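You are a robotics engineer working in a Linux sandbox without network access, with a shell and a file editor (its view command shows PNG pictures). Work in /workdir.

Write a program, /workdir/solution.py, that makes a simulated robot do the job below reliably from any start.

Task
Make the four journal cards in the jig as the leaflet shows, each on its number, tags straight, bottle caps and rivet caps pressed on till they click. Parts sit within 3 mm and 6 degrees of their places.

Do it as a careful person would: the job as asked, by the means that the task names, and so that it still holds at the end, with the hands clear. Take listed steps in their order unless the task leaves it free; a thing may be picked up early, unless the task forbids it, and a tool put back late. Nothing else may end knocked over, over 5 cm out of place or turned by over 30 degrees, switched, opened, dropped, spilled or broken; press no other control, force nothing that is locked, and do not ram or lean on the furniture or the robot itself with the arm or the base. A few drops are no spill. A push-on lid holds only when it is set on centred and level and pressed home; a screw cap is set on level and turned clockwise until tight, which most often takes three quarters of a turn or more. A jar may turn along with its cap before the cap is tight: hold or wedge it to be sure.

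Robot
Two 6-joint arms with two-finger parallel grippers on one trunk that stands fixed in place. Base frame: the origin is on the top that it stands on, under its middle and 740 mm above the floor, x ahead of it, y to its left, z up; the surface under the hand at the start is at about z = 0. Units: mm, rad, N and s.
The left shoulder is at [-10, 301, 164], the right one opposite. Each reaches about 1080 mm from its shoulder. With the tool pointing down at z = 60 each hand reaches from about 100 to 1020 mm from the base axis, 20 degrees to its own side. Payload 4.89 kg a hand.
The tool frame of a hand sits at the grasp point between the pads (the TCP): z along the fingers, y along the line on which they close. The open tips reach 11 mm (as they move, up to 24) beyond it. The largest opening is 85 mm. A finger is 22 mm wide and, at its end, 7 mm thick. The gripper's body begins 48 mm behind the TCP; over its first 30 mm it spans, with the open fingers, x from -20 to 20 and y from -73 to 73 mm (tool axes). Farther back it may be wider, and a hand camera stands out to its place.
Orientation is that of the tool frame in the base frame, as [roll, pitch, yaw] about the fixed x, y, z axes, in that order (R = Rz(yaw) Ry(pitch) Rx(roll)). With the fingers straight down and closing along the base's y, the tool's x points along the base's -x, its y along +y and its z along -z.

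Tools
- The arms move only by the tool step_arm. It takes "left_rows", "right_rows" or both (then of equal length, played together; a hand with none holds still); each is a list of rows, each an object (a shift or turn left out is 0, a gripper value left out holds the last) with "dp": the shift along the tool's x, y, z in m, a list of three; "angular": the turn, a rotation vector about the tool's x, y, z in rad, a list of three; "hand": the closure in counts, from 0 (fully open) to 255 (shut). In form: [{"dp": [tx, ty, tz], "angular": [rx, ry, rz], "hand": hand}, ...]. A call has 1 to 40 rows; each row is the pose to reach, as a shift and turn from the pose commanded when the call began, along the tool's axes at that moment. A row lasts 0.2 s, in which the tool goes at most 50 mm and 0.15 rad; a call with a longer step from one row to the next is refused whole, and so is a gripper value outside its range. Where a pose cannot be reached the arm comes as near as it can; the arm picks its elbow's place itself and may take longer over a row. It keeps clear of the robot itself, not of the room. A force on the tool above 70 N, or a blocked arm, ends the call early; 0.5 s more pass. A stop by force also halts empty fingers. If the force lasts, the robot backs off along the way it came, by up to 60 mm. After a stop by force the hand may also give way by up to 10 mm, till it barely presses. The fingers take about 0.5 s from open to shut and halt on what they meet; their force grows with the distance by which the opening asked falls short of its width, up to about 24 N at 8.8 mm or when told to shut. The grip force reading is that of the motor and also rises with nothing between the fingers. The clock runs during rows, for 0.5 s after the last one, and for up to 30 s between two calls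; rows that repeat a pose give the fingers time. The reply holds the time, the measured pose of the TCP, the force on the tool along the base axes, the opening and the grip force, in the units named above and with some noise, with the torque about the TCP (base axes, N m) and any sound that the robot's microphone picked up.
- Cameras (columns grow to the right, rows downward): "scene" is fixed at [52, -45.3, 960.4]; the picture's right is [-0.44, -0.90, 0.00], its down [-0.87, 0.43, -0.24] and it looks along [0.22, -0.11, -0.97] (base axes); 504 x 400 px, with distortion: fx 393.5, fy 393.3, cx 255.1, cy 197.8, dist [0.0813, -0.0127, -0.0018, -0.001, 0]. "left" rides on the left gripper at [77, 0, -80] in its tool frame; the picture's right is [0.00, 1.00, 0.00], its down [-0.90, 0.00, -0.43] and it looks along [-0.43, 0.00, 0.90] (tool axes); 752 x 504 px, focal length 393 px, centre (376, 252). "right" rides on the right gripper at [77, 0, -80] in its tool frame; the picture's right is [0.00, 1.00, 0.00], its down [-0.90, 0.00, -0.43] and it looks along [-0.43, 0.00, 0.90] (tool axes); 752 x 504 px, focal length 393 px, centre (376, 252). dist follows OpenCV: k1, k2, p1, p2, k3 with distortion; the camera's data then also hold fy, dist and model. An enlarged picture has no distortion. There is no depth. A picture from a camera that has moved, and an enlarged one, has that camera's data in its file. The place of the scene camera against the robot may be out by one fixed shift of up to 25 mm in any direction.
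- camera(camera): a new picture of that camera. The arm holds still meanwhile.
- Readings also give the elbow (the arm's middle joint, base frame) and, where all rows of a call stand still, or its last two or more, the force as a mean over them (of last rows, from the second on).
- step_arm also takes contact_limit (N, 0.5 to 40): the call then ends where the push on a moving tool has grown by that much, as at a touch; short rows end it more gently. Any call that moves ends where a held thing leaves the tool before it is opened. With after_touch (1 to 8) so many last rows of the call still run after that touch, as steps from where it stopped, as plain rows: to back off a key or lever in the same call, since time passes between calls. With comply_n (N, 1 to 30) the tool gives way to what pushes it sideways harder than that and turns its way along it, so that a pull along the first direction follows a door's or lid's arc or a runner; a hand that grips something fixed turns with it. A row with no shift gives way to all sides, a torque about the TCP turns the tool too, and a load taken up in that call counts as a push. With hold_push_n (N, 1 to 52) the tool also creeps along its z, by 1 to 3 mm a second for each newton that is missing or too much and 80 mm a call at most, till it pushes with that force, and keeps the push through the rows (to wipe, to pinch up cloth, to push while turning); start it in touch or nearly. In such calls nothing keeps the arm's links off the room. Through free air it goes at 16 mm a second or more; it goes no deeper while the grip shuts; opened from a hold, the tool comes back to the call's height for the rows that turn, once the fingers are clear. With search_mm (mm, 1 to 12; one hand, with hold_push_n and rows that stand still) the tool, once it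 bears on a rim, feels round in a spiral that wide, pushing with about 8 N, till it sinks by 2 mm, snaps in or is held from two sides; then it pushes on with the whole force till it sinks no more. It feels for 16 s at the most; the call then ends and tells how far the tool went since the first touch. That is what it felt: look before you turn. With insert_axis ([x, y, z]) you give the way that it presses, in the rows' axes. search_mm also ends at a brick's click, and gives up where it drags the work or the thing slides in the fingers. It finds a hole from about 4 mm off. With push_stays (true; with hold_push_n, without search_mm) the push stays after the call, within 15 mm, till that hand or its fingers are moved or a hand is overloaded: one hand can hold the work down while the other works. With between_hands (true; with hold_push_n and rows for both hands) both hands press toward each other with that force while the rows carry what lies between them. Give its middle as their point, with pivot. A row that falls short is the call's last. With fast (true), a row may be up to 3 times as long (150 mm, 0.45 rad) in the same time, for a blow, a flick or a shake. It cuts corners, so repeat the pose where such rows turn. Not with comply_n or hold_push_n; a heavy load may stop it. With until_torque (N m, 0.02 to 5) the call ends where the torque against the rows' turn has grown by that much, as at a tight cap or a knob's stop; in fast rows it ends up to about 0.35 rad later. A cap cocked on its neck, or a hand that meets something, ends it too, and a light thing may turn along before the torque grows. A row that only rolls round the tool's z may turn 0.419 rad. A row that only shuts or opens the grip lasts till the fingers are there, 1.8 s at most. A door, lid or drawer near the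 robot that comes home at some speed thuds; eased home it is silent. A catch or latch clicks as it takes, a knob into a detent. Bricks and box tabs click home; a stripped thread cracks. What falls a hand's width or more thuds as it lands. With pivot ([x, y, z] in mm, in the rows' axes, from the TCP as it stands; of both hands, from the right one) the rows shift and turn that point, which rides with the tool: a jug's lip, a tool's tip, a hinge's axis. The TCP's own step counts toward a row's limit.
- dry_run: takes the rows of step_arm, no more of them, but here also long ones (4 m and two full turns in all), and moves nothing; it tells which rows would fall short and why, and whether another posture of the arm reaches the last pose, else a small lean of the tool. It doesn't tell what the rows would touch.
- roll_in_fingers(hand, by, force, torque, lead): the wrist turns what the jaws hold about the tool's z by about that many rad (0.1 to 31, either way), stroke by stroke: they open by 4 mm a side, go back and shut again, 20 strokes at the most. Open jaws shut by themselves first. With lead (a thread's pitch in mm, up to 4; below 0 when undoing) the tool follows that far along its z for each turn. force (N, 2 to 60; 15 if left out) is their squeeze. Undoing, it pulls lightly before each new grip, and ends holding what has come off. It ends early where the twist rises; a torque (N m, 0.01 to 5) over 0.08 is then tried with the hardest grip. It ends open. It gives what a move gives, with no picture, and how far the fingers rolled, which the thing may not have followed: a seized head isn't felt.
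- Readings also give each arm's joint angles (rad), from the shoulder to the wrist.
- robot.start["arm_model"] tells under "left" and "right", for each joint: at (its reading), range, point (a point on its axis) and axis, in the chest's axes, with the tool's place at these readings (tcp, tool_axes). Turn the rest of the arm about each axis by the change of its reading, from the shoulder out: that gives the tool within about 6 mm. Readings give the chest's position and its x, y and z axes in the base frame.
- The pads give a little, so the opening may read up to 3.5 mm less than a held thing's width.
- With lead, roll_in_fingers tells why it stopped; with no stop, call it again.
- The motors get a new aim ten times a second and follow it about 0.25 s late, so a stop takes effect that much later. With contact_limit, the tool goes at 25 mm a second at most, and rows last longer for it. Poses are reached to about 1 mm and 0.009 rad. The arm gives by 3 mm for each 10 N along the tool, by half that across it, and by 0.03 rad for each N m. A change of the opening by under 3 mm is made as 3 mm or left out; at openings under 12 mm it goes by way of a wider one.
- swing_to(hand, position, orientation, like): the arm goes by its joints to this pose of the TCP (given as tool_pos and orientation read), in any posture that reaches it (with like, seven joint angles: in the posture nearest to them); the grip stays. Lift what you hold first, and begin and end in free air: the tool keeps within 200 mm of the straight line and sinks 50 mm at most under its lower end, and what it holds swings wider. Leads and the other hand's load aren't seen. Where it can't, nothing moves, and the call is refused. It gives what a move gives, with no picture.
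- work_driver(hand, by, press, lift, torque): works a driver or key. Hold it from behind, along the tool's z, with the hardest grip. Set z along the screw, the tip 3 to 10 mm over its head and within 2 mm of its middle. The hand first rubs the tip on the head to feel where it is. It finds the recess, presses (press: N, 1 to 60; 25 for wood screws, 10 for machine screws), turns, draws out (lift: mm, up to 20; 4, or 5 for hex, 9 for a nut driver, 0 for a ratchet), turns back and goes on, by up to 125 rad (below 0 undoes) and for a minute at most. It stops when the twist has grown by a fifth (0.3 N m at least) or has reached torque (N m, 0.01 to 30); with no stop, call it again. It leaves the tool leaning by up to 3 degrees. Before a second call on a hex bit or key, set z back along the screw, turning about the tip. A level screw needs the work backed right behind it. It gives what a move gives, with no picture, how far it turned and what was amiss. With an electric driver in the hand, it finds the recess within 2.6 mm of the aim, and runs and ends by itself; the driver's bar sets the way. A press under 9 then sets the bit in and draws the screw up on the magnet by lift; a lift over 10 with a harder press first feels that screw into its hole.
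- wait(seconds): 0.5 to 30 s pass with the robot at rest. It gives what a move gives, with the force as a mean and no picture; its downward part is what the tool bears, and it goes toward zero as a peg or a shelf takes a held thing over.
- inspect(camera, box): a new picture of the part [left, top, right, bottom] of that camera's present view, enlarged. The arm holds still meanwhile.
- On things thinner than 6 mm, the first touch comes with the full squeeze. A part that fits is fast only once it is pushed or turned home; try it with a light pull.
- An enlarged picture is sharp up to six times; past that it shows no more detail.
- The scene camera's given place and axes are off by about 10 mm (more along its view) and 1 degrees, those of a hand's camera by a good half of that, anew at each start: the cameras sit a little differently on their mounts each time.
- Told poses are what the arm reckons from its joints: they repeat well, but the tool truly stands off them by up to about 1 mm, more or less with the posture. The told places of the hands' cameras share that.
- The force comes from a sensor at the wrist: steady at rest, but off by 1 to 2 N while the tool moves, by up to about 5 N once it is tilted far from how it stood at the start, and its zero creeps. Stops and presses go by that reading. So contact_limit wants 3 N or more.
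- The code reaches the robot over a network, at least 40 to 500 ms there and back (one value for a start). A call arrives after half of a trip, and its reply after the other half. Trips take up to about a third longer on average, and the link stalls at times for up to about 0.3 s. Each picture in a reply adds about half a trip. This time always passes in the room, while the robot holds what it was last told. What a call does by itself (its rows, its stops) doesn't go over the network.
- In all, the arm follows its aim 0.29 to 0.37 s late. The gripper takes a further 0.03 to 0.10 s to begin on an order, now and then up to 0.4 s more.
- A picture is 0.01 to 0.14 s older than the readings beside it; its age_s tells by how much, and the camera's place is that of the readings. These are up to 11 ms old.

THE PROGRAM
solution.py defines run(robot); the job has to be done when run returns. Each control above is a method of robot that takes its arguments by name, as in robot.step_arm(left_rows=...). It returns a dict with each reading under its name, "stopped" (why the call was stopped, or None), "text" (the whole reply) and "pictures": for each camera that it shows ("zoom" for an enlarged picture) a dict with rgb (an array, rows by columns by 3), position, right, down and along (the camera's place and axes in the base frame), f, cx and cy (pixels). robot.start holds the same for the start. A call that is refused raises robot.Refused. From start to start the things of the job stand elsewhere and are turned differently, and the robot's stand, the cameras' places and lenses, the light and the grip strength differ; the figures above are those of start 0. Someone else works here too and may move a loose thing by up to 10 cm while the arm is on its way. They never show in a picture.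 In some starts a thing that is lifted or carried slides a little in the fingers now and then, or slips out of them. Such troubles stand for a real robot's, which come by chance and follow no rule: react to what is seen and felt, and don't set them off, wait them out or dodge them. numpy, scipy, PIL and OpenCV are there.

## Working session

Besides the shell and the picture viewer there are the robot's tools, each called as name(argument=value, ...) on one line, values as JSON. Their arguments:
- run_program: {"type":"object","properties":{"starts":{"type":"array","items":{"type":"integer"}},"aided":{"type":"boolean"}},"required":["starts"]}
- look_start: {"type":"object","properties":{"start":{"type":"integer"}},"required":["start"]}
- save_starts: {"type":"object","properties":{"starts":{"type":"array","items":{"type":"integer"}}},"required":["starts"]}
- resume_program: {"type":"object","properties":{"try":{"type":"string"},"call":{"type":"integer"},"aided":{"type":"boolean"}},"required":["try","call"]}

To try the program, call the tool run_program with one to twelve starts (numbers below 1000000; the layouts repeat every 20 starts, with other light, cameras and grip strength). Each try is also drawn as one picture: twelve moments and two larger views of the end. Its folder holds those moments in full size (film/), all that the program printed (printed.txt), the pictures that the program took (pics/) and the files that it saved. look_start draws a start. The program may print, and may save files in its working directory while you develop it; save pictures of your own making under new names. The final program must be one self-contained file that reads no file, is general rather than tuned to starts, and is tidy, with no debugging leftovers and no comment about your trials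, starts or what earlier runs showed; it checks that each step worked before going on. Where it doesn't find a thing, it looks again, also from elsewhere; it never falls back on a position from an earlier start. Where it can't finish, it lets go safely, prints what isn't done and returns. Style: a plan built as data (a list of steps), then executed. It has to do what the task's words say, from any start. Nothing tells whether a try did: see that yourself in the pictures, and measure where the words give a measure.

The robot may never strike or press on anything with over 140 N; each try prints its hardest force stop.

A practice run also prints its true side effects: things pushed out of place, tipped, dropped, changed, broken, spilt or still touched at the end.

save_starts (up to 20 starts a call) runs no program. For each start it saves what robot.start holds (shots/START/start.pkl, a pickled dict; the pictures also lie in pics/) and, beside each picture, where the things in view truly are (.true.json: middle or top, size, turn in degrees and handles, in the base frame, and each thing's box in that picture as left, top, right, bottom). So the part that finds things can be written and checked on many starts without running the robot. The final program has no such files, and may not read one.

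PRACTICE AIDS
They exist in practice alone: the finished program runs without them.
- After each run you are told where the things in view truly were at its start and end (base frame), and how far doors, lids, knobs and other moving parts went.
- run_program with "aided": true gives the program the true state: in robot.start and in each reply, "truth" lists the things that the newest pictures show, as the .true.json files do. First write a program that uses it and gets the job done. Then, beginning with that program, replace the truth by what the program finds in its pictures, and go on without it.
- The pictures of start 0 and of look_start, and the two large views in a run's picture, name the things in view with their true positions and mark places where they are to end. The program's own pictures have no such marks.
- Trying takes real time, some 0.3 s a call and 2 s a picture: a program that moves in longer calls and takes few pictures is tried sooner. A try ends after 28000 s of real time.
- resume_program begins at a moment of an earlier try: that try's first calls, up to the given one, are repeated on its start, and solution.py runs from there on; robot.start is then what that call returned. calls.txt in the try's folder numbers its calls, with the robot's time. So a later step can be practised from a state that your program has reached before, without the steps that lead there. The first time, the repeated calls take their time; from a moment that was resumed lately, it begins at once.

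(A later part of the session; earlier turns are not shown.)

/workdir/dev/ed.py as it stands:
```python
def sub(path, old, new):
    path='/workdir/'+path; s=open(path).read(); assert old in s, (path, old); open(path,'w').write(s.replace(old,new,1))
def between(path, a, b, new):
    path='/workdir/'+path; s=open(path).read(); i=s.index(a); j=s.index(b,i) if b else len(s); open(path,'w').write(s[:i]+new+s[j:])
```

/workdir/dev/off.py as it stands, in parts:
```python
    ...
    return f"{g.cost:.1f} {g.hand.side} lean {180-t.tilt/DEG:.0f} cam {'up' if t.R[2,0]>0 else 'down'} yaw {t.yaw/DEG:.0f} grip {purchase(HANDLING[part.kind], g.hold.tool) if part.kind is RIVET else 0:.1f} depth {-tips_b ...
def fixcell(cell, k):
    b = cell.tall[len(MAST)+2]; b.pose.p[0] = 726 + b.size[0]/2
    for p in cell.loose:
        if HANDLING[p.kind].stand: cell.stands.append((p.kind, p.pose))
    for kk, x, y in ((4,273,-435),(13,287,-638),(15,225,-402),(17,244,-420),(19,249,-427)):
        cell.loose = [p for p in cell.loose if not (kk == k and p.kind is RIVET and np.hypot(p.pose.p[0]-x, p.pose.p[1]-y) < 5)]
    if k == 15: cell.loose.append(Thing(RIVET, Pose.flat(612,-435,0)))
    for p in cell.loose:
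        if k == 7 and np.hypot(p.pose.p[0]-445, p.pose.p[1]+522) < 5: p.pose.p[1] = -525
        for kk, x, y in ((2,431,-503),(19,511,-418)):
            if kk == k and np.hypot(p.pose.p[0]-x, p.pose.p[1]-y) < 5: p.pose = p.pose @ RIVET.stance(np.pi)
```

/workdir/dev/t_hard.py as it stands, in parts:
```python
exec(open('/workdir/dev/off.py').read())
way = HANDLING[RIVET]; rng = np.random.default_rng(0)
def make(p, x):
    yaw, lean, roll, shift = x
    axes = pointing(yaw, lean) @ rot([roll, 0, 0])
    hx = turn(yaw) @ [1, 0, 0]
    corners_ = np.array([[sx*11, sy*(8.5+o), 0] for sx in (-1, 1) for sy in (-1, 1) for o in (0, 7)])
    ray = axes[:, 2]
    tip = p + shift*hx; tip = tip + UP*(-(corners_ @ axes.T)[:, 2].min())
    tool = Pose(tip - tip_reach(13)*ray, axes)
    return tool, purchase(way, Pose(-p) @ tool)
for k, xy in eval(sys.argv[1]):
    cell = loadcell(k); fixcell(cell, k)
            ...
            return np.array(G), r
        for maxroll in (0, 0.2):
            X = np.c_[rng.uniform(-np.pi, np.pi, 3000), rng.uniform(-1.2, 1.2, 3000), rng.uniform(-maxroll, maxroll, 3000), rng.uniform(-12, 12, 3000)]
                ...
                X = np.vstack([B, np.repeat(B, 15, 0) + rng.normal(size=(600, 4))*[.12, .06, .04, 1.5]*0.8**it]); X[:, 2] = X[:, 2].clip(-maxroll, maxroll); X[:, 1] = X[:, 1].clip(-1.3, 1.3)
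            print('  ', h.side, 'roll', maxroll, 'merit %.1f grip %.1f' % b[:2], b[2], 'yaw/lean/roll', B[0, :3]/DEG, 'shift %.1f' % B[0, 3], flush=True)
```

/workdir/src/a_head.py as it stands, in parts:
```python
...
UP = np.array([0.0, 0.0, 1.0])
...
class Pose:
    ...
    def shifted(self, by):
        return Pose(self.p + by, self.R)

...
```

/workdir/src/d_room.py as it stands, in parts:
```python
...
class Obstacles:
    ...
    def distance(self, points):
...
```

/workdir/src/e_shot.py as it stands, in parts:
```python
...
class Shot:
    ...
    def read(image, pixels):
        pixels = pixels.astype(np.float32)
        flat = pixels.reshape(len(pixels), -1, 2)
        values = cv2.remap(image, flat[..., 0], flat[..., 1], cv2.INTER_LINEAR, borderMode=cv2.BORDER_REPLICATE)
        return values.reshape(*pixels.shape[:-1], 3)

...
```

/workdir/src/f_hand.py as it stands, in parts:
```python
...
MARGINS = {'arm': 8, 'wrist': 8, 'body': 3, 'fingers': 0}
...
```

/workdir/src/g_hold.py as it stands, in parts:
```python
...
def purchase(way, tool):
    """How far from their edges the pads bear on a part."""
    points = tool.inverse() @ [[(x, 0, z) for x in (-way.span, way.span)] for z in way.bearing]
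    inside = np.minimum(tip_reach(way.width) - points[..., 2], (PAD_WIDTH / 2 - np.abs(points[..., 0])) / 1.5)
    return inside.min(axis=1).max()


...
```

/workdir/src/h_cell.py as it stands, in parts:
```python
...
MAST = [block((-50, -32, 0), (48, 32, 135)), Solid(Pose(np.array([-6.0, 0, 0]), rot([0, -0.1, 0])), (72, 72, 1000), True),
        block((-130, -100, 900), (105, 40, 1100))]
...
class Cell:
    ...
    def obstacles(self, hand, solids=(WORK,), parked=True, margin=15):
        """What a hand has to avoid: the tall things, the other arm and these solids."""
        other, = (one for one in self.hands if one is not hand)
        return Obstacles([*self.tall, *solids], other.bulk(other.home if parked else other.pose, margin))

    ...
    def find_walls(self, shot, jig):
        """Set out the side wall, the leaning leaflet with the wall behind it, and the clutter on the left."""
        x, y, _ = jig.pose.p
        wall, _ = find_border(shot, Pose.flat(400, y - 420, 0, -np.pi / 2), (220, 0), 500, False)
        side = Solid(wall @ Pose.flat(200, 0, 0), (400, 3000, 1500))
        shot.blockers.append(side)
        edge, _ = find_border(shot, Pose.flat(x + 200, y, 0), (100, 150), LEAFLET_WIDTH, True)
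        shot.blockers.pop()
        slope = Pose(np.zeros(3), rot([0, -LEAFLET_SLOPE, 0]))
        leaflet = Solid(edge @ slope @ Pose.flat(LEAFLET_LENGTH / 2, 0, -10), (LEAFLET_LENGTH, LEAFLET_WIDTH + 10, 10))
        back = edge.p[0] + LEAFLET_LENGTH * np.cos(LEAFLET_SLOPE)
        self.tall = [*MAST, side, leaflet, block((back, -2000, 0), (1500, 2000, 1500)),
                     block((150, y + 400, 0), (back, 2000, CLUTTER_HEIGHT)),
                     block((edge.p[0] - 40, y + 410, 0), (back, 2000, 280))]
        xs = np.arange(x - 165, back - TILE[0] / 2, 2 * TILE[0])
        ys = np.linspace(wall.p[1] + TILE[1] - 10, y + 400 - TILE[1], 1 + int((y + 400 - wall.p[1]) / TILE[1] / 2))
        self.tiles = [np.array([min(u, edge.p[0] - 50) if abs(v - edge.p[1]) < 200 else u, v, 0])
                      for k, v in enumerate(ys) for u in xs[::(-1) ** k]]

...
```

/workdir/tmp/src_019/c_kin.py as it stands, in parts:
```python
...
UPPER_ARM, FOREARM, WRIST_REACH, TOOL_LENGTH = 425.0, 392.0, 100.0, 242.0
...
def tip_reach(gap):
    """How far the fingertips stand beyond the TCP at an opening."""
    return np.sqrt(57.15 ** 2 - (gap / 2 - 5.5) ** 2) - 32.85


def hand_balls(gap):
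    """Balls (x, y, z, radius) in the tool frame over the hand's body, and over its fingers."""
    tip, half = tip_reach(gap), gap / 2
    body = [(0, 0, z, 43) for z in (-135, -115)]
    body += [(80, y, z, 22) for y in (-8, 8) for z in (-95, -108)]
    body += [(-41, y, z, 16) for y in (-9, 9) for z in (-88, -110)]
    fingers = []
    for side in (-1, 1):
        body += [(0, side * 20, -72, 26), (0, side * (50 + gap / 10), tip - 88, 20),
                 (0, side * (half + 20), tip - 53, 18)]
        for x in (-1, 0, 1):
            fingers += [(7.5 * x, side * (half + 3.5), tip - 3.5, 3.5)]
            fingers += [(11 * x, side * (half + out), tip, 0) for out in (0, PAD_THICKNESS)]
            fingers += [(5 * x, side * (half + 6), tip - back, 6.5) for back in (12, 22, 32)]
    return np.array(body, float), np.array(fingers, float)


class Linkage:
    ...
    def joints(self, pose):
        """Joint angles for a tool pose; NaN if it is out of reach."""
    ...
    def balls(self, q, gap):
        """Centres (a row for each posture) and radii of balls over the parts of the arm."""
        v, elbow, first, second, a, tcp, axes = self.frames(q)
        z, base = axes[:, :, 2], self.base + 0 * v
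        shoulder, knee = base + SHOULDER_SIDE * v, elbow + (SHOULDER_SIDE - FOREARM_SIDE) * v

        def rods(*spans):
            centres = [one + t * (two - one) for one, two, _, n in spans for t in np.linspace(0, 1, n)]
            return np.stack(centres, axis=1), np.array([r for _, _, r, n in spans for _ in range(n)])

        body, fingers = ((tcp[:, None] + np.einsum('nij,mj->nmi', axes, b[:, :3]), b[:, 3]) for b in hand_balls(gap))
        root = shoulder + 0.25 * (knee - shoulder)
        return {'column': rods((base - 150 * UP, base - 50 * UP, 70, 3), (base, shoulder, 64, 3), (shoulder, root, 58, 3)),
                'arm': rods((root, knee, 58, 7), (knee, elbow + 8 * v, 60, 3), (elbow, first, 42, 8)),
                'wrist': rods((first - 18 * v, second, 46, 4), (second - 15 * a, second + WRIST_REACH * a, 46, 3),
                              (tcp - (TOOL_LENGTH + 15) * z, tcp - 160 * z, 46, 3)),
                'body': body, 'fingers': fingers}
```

```bash
cd /workdir && python - <<'E'
exec(open('dev/ed.py').read())
between('src/c_kin.py', "    body = [(0, 0, z, 43)", "        for x in (-1, 0, 1):", """    body = [(0, 0, z, 41) for z in (-135, -115)]
    body += [(80, y, z, 22) for y in (-8, 8) for z in (-95, -108)]
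    body += [(-41, y, z, 16) for y in (-9, 9) for z in (-88, -110)]
    fingers = []
    for side in (-1, 1):
        knuckle, elbow = np.array([55 + gap / 12, tip - 80 - gap / 8]), np.array([half + 26, tip - 44])
        body += [(0, side * 22, z, 23) for z in (-72, -90)]
        for x in (-1, 1):
            body += [(6 * x, side * y, z, 9) for y, z in np.linspace(knuckle, elbow, 4)]
            body += [(13 * x, side * y, z, 7) for y, z in np.linspace((13, -70), (half + 8, tip - 37), 5)[1:]]
""")
sub('src/c_kin.py', "(root, knee, 58, 7), (knee, elbow + 8 * v, 60, 3), (elbow, first, 42, 8)", "(root, knee, 56, 7), (knee, elbow + 15 * v, 58, 3), (elbow, first, 41, 9)")
sub('src/c_kin.py', """rods((first - 18 * v, second, 46, 4), (second - 15 * a, second + WRIST_REACH * a, 46, 3),
                              (tcp - (TOOL_LENGTH + 15) * z, tcp - 160 * z, 46, 3))""", """rods((first - 20 * v, second, 42, 5), (second - 12 * a, second + (WRIST_REACH + 10) * a, 42, 5),
                              (tcp - (TOOL_LENGTH + 20) * z, tcp - 160 * z, 42, 4))""")
sub('src/h_cell.py', "LEAFLET_WIDTH + 10", "LEAFLET_WIDTH + 4")
sub('dev/off.py', "def fixcell(cell, k):\n", "def fixcell(cell, k):\n    l = cell.tall[len(MAST)+1]; l.size = (l.size[0], 424, l.size[2])\n")
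sub('dev/t_hard.py', "return tool, purchase(way, Pose(-p) @ tool)", "return tool, min(tip_reach(13) - ((p + 6.5*UP + s*6.5*np.array([*axes[:2, 1], 0]) - tool.p) @ ray) for s in (-1, 1)) if abs(shift) < 13 and purchase(way, Pose(-p) @ tool) > 0 and abs((p + 4.5*UP - tool.p) @ axes[:, 0]) < 9 else min(0, purchase(way, Pose(-p) @ tool)) - 1")
sub('dev/t_hard.py', "for maxroll in (0, 0.2):", "for maxroll in (0, 0.3):")
sub('dev/t_hard.py', "'shift %.1f' % B[0, 3], flush=True)", "'shift %.1f' % B[0, 3], why(h, make(p, B[0])[0].shifted(2*UP), ob), flush=True)")
sub('dev/t_hard.py', "for k, xy in", """def why(hand, pose, obstacles):
    q = hand.arm.joints(pose); balls = hand.arm.balls(q, 19); out = f'elbow {q[2]:.2f}'
    for name, m in list(MARGINS.items())[:3]:
        c, r = balls[name]; d = obstacles.distance(c[0]) - r; out += f' {name} {d.min()-m:.0f} {c[0][d.argmin()].round().astype(int)}'
    return out
for k, xy in""")
E
(python dev/t_hard.py "[(2,(591,-400)),(4,(172,-490))]" > tmp/p1.txt 2>&1 &  python dev/t_hard.py "[(7,(445,-525)),(15,(612,-435))]" > tmp/p2.txt 2>&1; wait); cat tmp/p1.txt tmp/p2.txt | cut -c1-220 | head -40
```

```text
2 [ 590.61 -400.2     0.  ] wall [ 399.  -536.4    0. ] leaflet corner [ 530.14 -366.4     0.  ]
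   right roll 0 merit -10.0 grip 6.1 [  2.13 -10.  ] yaw/lean/roll [-78.11   9.44   0.  ] shift 9.2 elbow 2.06 arm 11 [ 465 -476  261] wrist -10 [ 462 -496  261] body -10 [ 588 -387  141]
   right roll 0.3 merit -2.4 grip 1.6 [ 1.93 -2.45] yaw/lean/roll [84.07 -9.89 11.78] shift -8.2 elbow 2.19 arm 19 [ 425 -469  242] wrist -2 [ 421 -489  242] body -2 [ 582 -348  110]
   left roll 0 merit -11.0 grip 5.4 [  2.07 -11.  ] yaw/lean/roll [173.38 -56.9    0.  ] shift -8.3 elbow 0.63 arm 24 [ 449 -248   88] wrist 13 [ 335 -305   80] body -11 [ 569 -362   40]
   left roll 0.3 merit -2.9 grip 1.3 [ 1.91 -2.87] yaw/lean/roll [ 83.01 -10.51  12.66] shift -8.7 elbow 0.31 arm 43 [ 573 -199  235] wrist 29 [ 588 -187  235] body -3 [ 592 -391  104]
4 [ 171.84 -490.29    0.  ] wall [ 399.   -533.67    0.  ] leaflet corner [ 510.73 -402.76    0.  ]
   right roll 0 merit -12.0 grip -1.0 [ 0.94 -9.45] yaw/lean/roll [ 32.53 -47.06   0.  ] shift -13.6 elbow 2.75 arm 12 [ 194 -473  242] wrist -8 [ 186 -491  242] body 7 [ 238 -515   71]
   right roll 0.3 merit -4.8 grip 0.9 [ 0.73 -4.81] yaw/lean/roll [ 54.87 -42.9  -14.24] shift -6.8 elbow 2.75 arm 15 [ 190 -470  248] wrist -5 [ 182 -488  248] body 7 [ 209 -502  150]
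   left roll 0 merit 3.1 grip 5.7 [1.32 3.09] yaw/lean/roll [-137.71   37.04    0.  ] shift 9.6 elbow 0.92 arm 28 [ 71  64 339] wrist 52 [ 238 -290  196] body 3 [ 159 -435   68]
   left roll 0.3 merit 5.8 grip 4.6 [1.63 5.8 ] yaw/lean/roll [ 50.95 -46.62  -3.72] shift -8.6 elbow 1.04 arm 40 [ 84  65 340] wrist 64 [ 260 -401  137] body 6 [ 162 -431   65]
7 [ 445.35 -525.      0.  ] wall [ 398.61 -534.39    0.  ] leaflet corner [ 527.46 -372.54    0.  ]
   right roll 0 merit -5.2 grip 0.7 [ 0.48 -4.71] yaw/lean/roll [ 90.79 -57.44   0.  ] shift -2.6 elbow 2.45 arm 60 [ 337 -426  145] wrist 39 [ 443 -372  110] body -5 [ 453 -411   37]
   right roll 0.3 merit -6.3 grip 0.4 [ 0.45 -4.51] yaw/lean/roll [ 93.29 -57.36  -3.23] shift -2.7 elbow 2.44 arm 60 [ 342 -426  150] wrist 39 [ 447 -372  111] body -5 [ 454 -411   37]
   left roll 0 merit -5.1 grip 0.7 [0.57 5.24] yaw/lean/roll [-89.04  26.71   0.  ] shift -1.5 elbow 0.30 arm 61 [117  83 226] wrist 43 [ 444 -441  172] body 5 [ 436 -510  126]
   left roll 0.3 merit -5.6 grip 0.6 [0.56 5.59] yaw/lean/roll [-89.71  27.04   0.34] shift -1.4 elbow 0.30 arm 62 [118  83 226] wrist 44 [ 446 -440  171] body 6 [ 463 -518   46]
15 [ 612. -435.    0.] wall [ 399.   -536.09    0.  ] leaflet corner [ 522.35 -388.51    0.  ]
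   right roll 0 merit -13.4 grip 1.0 [  2.08 -13.42] yaw/lean/roll [-19.39  53.01   0.  ] shift 3.0 elbow 2.44 arm 7 [ 338 -463  483] wrist -9 [ 322 -495   91] body -13 [ 477 -396   19]
   right roll 0.3 merit -9.7 grip -0.3 [ 1.84 -9.7 ] yaw/lean/roll [101.2  -21.39  17.19] shift -8.2 elbow 2.25 arm 11 [ 406 -476  206] wrist -10 [ 402 -496  206] body -10 [ 574 -371   98]
   left roll 0 merit -11.6 grip 1.9 [  2.08 -11.58] yaw/lean/roll [170.58 -54.27   0.  ] shift -4.1 elbow 0.31 arm 26 [108  77 185] wrist 21 [ 360 -329   91] body -12 [ 565 -377   47]
   left roll 0.3 merit -9.5 grip -0.3 [ 1.85 -9.51] yaw/lean/roll [113.21 -26.01  17.19] shift -7.7 elbow 0.31 arm 31 [ 546 -224  191] wrist 17 [ 562 -212  191] body -10 [ 583 -401  115]
```

```bash
cd /workdir && wc -l src/*.py dev/*.py && cat build.sh && cat src/a_head.py src/b_kit.py
```

```text
   100 src/a_head.py
   126 src/b_kit.py
   111 src/c_kin.py
    49 src/d_room.py
   314 src/e_shot.py
   228 src/f_hand.py
    97 src/g_hold.py
   300 src/h_cell.py
   137 src/hh_plan.py
   251 src/i_work.py
    51 dev/base.py
    74 dev/cal1.py
    87 dev/dbg.py
    28 dev/dbg_survey.py
    23 dev/e1.py
    22 dev/e2.py
    38 dev/e3.py
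    23 dev/e4.py
    56 dev/e5.py
    25 dev/e6.py
    19 dev/e7.py
    13 dev/e8.py
    16 dev/e9.py
     4 dev/ed.py
    19 dev/kin.py
    31 dev/meas.py
    11 dev/mont.py
    75 dev/off.py
    20 dev/stats.py
    11 dev/t1.py
     8 dev/t2.py
    15 dev/t_cal.py
    28 dev/t_dry.py
    33 dev/t_hard.py
    12 dev/t_kin.py
     8 dev/t_l.py
    14 dev/t_map.py
    30 dev/t_mast.py
    29 dev/t_mast2.py
    16 dev/t_parts.py
    25 dev/t_plan.py
    15 dev/t_room.py
    14 dev/v.py
    12 dev/x1.py
    17 dev/x_head.py
  2635 total
#!/bin/bash
cd /workdir; if [ "$1" = final ]; then cat src/*.py > solution.py; else cat src/*.py dev/dbg.py > solution.py; fi; python -c "import solution" && wc -l solution.py
"""Assemble four journal cards in their jig with a two-armed robot.

Lengths are in mm, angles in rad, forces in N; places are in the base frame.
"""
import itertools
from contextlib import suppress
from dataclasses import dataclass, field, replace

import cv2
import numpy as np
from scipy import ndimage, optimize
from scipy.sparse.csgraph import dijkstra
from scipy.spatial.distance import cdist
from scipy.spatial.transform import Rotation

UP = np.array([0.0, 0.0, 1.0])
DEG = np.pi / 180


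class Trouble(Exception):
    """A step did not go as planned."""


class Dropped(Trouble):
    """A carried part has left the fingers."""


class Missing(Trouble):
    """A part is nowhere to be seen."""


# ---------------------------------------------------------------- geometry

def rot(vector):
    return Rotation.from_rotvec(vector).as_matrix()


def rotvec(matrix):
    return Rotation.from_matrix(matrix).as_rotvec()


def turn(yaw):
    c, s = np.cos(yaw), np.sin(yaw)
    return np.array([[c, -s, 0.0], [s, c, 0.0], [0.0, 0.0, 1.0]])


def wrap(angle, period=2 * np.pi):
    return (angle + period / 2) % period - period / 2


def at_height(point, z):
    return np.array([point[0], point[1], z], float)


def spun(angle):
    return Pose.flat(0, 0, 0, angle)


def pointing(yaw, lean=0.0):
    """Tool axes for fingers down, the camera behind the heading yaw, leaning ahead."""
    return turn(yaw) @ rot([0, -lean, 0]) @ np.diag([-1.0, 1.0, -1.0])


@dataclass
class Pose:
    p: np.ndarray
    R: np.ndarray = field(default_factory=lambda: np.eye(3))

    @staticmethod
    def flat(x, y, z, yaw=0.0):
        return Pose(np.array([x, y, z], float), turn(yaw))

    @property
    def yaw(self):
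        return np.arctan2(self.R[1, 0], self.R[0, 0])

    @property
    def tilt(self):
        return np.arccos(np.clip(self.R[2, 2], -1, 1))

    def __matmul__(self, other):
        if isinstance(other, Pose):
            return Pose(self.p + self.R @ other.p, self.R @ other.R)
        return np.asarray(other, float) @ self.R.T + self.p

    def inverse(self):
        return Pose(-self.R.T @ self.p, self.R.T)

    def shifted(self, by):
        return Pose(self.p + by, self.R)

    def toward(self, other, share):
        return Pose(self.p + share * (other.p - self.p),
                    self.R @ rot(share * rotvec(self.R.T @ other.R)))

    def apart(self, other):
        """Distance and angle to another pose."""
        return np.linalg.norm(other.p - self.p), np.linalg.norm(rotvec(self.R.T @ other.R))




# ---------------------------------------------------------------- the kit

def ring(radius, z, x=0.0, count=48):
    """Edge points (place, direction) anticlockwise round a level circle."""
    angles = np.arange(count) * 2 * np.pi / count
    c, s = np.cos(angles), np.sin(angles)
    return np.stack([x + radius * c, radius * s, z + 0 * c, -s, c, 0 * c], axis=1)


def loop(corners, z, step):
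    """Edge points along a level polygon whose corners run anticlockwise."""
    points = []
    corners = np.array(corners, float)
    for one, two in zip(corners, np.roll(corners, -1, axis=0)):
        length = np.linalg.norm(two - one)
        count = max(1, round(length / step))
        along = (two - one) / length
        points += [[*(one + (k + 0.5) / count * (two - one)), z, *along, 0] for k in range(count)]
    return np.array(points)


def petals(z):
    """Edge points round a daisy's twelve petals."""
    t = np.linspace(-80, 80, 11) * DEG
    place = np.stack([14.2 + 4.8 * np.cos(t), 3.33 * np.sin(t), z + 0 * t], axis=1)
    along = np.stack([-4.8 * np.sin(t), 3.33 * np.cos(t), 0 * t], axis=1)
    along /= np.linalg.norm(along, axis=1, keepdims=True)
    return np.vstack([np.hstack([place @ turn(a).T, along @ turn(a).T]) for a in np.arange(12) * 30 * DEG])


@dataclass(eq=False)
class Kind:
    """The shape of a sort of thing; its frame sits in the middle of its foot."""
    name: str
    size: tuple
    marks: np.ndarray       # edges on its top
    rims: np.ndarray        # stacked outlines, of which the outermost one shows
    period: float           # the turn after which its edges look the same; 0 if round
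    round: bool = False
    under: np.ndarray = None    # edges on its underside
    tilts: tuple = (0.0,)       # at which it can rest on a level surface

    @property
    def radius(self):
        return self.size[0] / 2 if self.round else np.hypot(*self.size[:2]) / 2

    @property
    def height(self):
        return self.size[2]

    def stance(self, tilt):
        """Its pose when it is tilted by this angle and rests with its middle over the origin."""
        axes = rot([0, tilt, 0])
        return Pose(-np.array([axes[0, 2] * self.height / 2, 0, (self.rims[..., :3] @ axes[2]).min()]), axes)


def slab(name, size, step=2.0, corners=None, marks=(), period=np.pi):
    x, y, z = size[0] / 2, size[1] / 2, size[2]
    corners = corners or [(x, y), (-x, y), (-x, -y), (x, -y)]
    top = loop(corners, z, step)
    return Kind(name, size, np.vstack([top, *marks]), np.array([top, loop(corners, 0, step)]), period)


def lathed(name, size, profile, marks, tilts=(0.0,)):
    rims = np.array([ring(r, z) for r, z in profile])
    return Kind(name, size, marks, rims, 0, True, np.vstack([rims[0, ::2], ring(2.8, 0, count=24)]), tilts)


TAG_HOLE = -12.0
PLATE = slab('jig', (236, 180, 12), 4)
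POCKET = slab('pocket', (70, 40, 8))
REST = slab('card rest', (208, 270, 9), 4)
BOARD = slab('daisy board', (164, 272, 9), 4)
CARD = slab('card', (88, 56, 3))
TAG = slab('tag', (38, 18, 3), 1, [(19, 9), (-15, 9), (-19, 5), (-19, -5), (-15, -9), (19, -9)],
           [ring(5, 3, TAG_HOLE, 24), ring(3, 3, TAG_HOLE, 16)], 2 * np.pi)
DAISY = Kind('daisy', (38, 38, 3), np.vstack([petals(3), ring(3, 3, count=16)]),
             np.array([petals(3), petals(0)]), 30 * DEG, True)
CAP = lathed('bottle cap', (29, 29, 8), [(14.6, 0), (14.5, 2.5), (13.6, 5.8), (12.7, 7.3), (10.5, 7.9)],
             ring(7.1, 8.4))
RIVET = lathed('rivet cap', (13, 13, 10), [(6.5, 0), (6.5, 6.5), (6, 8), (5, 9.2), (3, 10)],
               np.empty((0, 6)), (0.0, np.pi / 2, np.pi))

POCKET_PLACES = [(-55, 46), (55, 46), (-55, -46), (55, -46)]
POCKETS = Kind('pockets', (180, 132, 8), np.vstack([POCKET.marks + [x, y, 0, 0, 0, 0] for x, y in POCKET_PLACES]),
               np.hstack([POCKET.rims + [x, y, 0, 0, 0, 0] for x, y in POCKET_PLACES]), np.pi)
DAISY_POST, TAG_POST = (-20.0, 0.0), (11.0, -15.0)
POST_SIZE = (5, 5, 8)
GUIDE_HEIGHT = 13.0
LEAFLET_WIDTH, LEAFLET_LENGTH, LEAFLET_SLOPE = 420.0, 297.0, 57 * DEG

POCKET_DIGIT, CARD_DIGIT = ((0, 0), (7.25, 11.35)), ((27, 11.7), (5.45, 8.7))
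DIGITS = {
    3: '+#####+. #+..###. #....##+ ....+##+ ....###. ..####.. '
       '...+###. .....### .....### #....### #...+##+ ######+.',
    5: '+######. +######. +#...... ++...... +#...... +######. '
       '.....### .....### .....### #....### #...+##+ ######+.',
    8: '.+####+. +##..##+ ###..### ###..### +##..##+ .+####+. '
       '+##..##. ###..### ##+..+## ##+..### ###..### .#####+.',
    9: '.+####.. +##..##. ###..### ###..### ###..### ###..### '
       '.####### .....### .....### ++...##+ ++..+##. +####+..'}
DAISY_COLOURS = {'white': (1.0, 1.0, 1.0), 'yellow': (1.0, 0.85, 0.15),
                 'orange': (1.0, 0.47, 0.12), 'pink': (1.0, 0.48, 0.65)}


@dataclass(eq=False)
class Thing:
    kind: Kind
    pose: Pose
    label: object = None    # a card's or pocket's number, a daisy's colour
    rough: bool = False     # whether its height and tilt are mere guesses

    def __str__(self):
        return self.kind.name if self.label is None else f'{self.kind.name} {self.label}'

    @property
    def top(self):
        return self.pose @ [0, 0, self.kind.height]

    @property
    def middle(self):
        return self.pose @ [0, 0, self.kind.height / 2]
```

```bash
cd /workdir && cat src/c_kin.py src/d_room.py
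```

```text
# ---------------------------------------------------------------- the arm's shape

UPPER_ARM, FOREARM, WRIST_REACH, TOOL_LENGTH = 425.0, 392.0, 100.0, 242.0
SHOULDER_SIDE, FOREARM_SIDE, WRIST_SIDE = 138.0, 7.0, 134.0
FOLDED = 2.8
OPEN = 85.0
PAD_WIDTH, PAD_THICKNESS = 22.0, 7.0
CAMERA_MOUNT = Pose(np.array([77.0, 0.0, -80.0]),
                    rot([0, -25.5 * DEG, 0]) @ turn(np.pi / 2))


def tip_reach(gap):
    """How far the fingertips stand beyond the TCP at an opening."""
    return np.sqrt(57.15 ** 2 - (gap / 2 - 5.5) ** 2) - 32.85


def hand_balls(gap):
    """Balls (x, y, z, radius) in the tool frame over the hand's body, and over its fingers."""
    tip, half = tip_reach(gap), gap / 2
    body = [(0, 0, z, 41) for z in (-135, -115)]
    body += [(80, y, z, 22) for y in (-8, 8) for z in (-95, -108)]
    body += [(-41, y, z, 16) for y in (-9, 9) for z in (-88, -110)]
    fingers = []
    for side in (-1, 1):
        knuckle, elbow = np.array([55 + gap / 12, tip - 80 - gap / 8]), np.array([half + 26, tip - 44])
        body += [(0, side * 22, z, 23) for z in (-72, -90)]
        for x in (-1, 1):
            body += [(6 * x, side * y, z, 9) for y, z in np.linspace(knuckle, elbow, 4)]
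            body += [(13 * x, side * y, z, 7) for y, z in np.linspace((13, -70), (half + 8, tip - 37), 5)[1:]]
        for x in (-1, 0, 1):
            fingers += [(7.5 * x, side * (half + 3.5), tip - 3.5, 3.5)]
            fingers += [(11 * x, side * (half + out), tip, 0) for out in (0, PAD_THICKNESS)]
            fingers += [(5 * x, side * (half + 6), tip - back, 6.5) for back in (12, 22, 32)]
    return np.array(body, float), np.array(fingers, float)


class Linkage:
    """Kinematics of one arm; the left one is the mirror image of the right one."""

    def __init__(self, model, chest):
        self.base = np.array(chest, float) + model['point'][0]
        self.mirror = np.array([1.0, model['axis'][0][2], 1.0]).round()
        self.limits = np.delete(np.array(model['range'], float), 2, axis=0)

    def joints(self, pose):
        """Joint angles for a tool pose; NaN if it is out of reach."""
        x, z = pose.R[:, 0] * self.mirror, pose.R[:, 2] * self.mirror
        wrist = (pose.p - self.base) * self.mirror - TOOL_LENGTH * z
        radius = np.hypot(wrist[0], wrist[1])
        if radius < WRIST_SIDE + 5:
            return np.full(6, np.nan)
        pan = np.arctan2(wrist[1], wrist[0]) - np.arcsin(WRIST_SIDE / radius)
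        c, s = np.cos(pan), np.sin(pan)
        frame = np.array([[c, s, 0], [-s, c, 0], [0, 0, 1]])
        x, z, wrist = frame @ x, frame @ z, frame @ wrist
        slope = np.arctan2(-z[0], -z[2])
        a = np.array([np.cos(slope), 0, -np.sin(slope)])
        out, up = wrist[0] - WRIST_REACH * a[0], wrist[2] - WRIST_REACH * a[2]
        bend = (out ** 2 + up ** 2 - UPPER_ARM ** 2 - FOREARM ** 2) / (2 * UPPER_ARM * FOREARM)
        if abs(bend) > 1:
            return np.full(6, np.nan)
        elbow = np.arccos(bend)
        lift = np.arctan2(out, up) - np.arctan2(FOREARM * np.sin(elbow), UPPER_ARM + FOREARM * bend)
        b = np.array([z[1] * a[2], z[2] * a[0] - z[0] * a[2], -z[1] * a[0]])
        return np.array([pan, lift, elbow, lift + elbow - slope, np.arccos(z[1]),
                         np.arctan2(-x @ b, -x @ a)])

    def slack(self, q):
        """Least distance of the joints from their limits and from a stretched or folded elbow."""
        q = np.atleast_2d(q)
        ends = np.minimum(q - self.limits[:, 0], self.limits[:, 1] - q).min(axis=1)
        return np.min([ends, (q[:, 2] - 0.2) / 2, FOLDED - q[:, 2]], axis=0)

    def frames(self, q):
        """Shoulder axis, elbow, wrist joints, wrist axis, TCP and tool axes for rows of angles."""
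        q = np.atleast_2d(q)[:, :, None]
        zero = 0 * q[:, 0]
        u = np.hstack([np.cos(q[:, 0]), np.sin(q[:, 0]), zero])
        v = np.hstack([-np.sin(q[:, 0]), np.cos(q[:, 0]), zero])
        bent, slope = q[:, 1] + q[:, 2], q[:, 1] + q[:, 2] - q[:, 3]
        elbow = UPPER_ARM * (np.sin(q[:, 1]) * u + np.cos(q[:, 1]) * UP) + FOREARM_SIDE * v
        first = elbow + FOREARM * (np.sin(bent) * u + np.cos(bent) * UP)
        a = np.cos(slope) * u - np.sin(slope) * UP
        second = first + (WRIST_SIDE - FOREARM_SIDE) * v
        z = np.cos(q[:, 4]) * v + np.sin(q[:, 4]) * np.cross(v, a)
        x = -np.cos(q[:, 5]) * a - np.sin(q[:, 5]) * np.cross(z, a)
        tcp = second + WRIST_REACH * a + TOOL_LENGTH * z
        v, a, x, z = (w * self.mirror for w in (v, a, x, z))
        elbow, first, second, tcp = (w * self.mirror + self.base for w in (elbow, first, second, tcp))
        return v, elbow, first, second, a, tcp, np.stack([x, np.cross(z, x), z], axis=-1)

    def poses(self, q):
        return [Pose(p, R) for p, R in zip(*self.frames(q)[-2:])]

    def balls(self, q, gap):
        """Centres (a row for each posture) and radii of balls over the parts of the arm."""
        v, elbow, first, second, a, tcp, axes = self.frames(q)
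        z, base = axes[:, :, 2], self.base + 0 * v
        shoulder, knee = base + SHOULDER_SIDE * v, elbow + (SHOULDER_SIDE - FOREARM_SIDE) * v

        def rods(*spans):
            centres = [one + t * (two - one) for one, two, _, n in spans for t in np.linspace(0, 1, n)]
            return np.stack(centres, axis=1), np.array([r for _, _, r, n in spans for _ in range(n)])

        body, fingers = ((tcp[:, None] + np.einsum('nij,mj->nmi', axes, b[:, :3]), b[:, 3]) for b in hand_balls(gap))
        root = shoulder + 0.25 * (knee - shoulder)
        return {'column': rods((base - 150 * UP, base - 50 * UP, 70, 3), (base, shoulder, 64, 3), (shoulder, root, 58, 3)),
                'arm': rods((root, knee, 56, 7), (knee, elbow + 15 * v, 58, 3), (elbow, first, 41, 9)),
                'wrist': rods((first - 20 * v, second, 42, 5), (second - 12 * a, second + (WRIST_REACH + 10) * a, 42, 5),
                              (tcp - (TOOL_LENGTH + 20) * z, tcp - 160 * z, 42, 4)),
                'body': body, 'fingers': fingers}


# ---------------------------------------------------------------- obstacles

@dataclass(eq=False)
class Solid:
    """A box or upright cylinder; its pose sits in the middle of its foot."""
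    pose: Pose
    size: tuple
    round: bool = False


def block(low, high):
    low, high = np.array(low, float), np.array(high, float)
    return Solid(Pose(at_height((low + high) / 2, low[2])), high - low)


def solids_of(thing):
    """The solids that a thing is made of."""
    pose, kind = thing.pose, thing.kind
    solids = [Solid(pose, kind.size, kind.round)]
    if kind is CARD:
        solids += [Solid(pose @ Pose.flat(*post, CARD.height), POST_SIZE, True) for post in (DAISY_POST, TAG_POST)]
    if kind is POCKET:
        for sx, sy in itertools.product((-1, 1), repeat=2):
            solids += [Solid(pose @ Pose.flat(sx * 40.4, sy * 30.3, 0), (15.8, 3.6, GUIDE_HEIGHT)),
                       Solid(pose @ Pose.flat(sx * 46.4, sy * 24.3, 0), (3.8, 15.6, GUIDE_HEIGHT))]
    return solids


class Obstacles:
    """Distances to a set of solids and balls."""

    def __init__(self, solids, balls):
        self.half = np.array([s.size for s in solids], float) / 2
        self.axes = np.array([s.pose.R for s in solids])
        middles = np.array([s.pose @ [0, 0, s.size[2] / 2] for s in solids])
        self.origin = np.einsum('sj,sjk->sk', middles, self.axes)
        self.bend = self.half[:, 0] * [s.round for s in solids]
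        self.balls = balls

    def distance(self, points):
        local = points @ self.axes.transpose(1, 0, 2).reshape(3, -1)
        beyond = np.abs(local.reshape(len(points), -1, 3) - self.origin) - self.half
        x, y, z = beyond[..., 0] + self.bend, beyond[..., 1] + self.bend, beyond[..., 2]
        flat = np.hypot(np.maximum(x, 0), np.maximum(y, 0)) + np.minimum(np.maximum(x, y), 0) - self.bend
        solid = np.hypot(np.maximum(flat, 0), np.maximum(z, 0)) + np.minimum(np.maximum(flat, z), 0)
        centres, radii = self.balls
        return np.minimum(solid.min(axis=1), (cdist(points, centres) - radii).min(axis=1))
```

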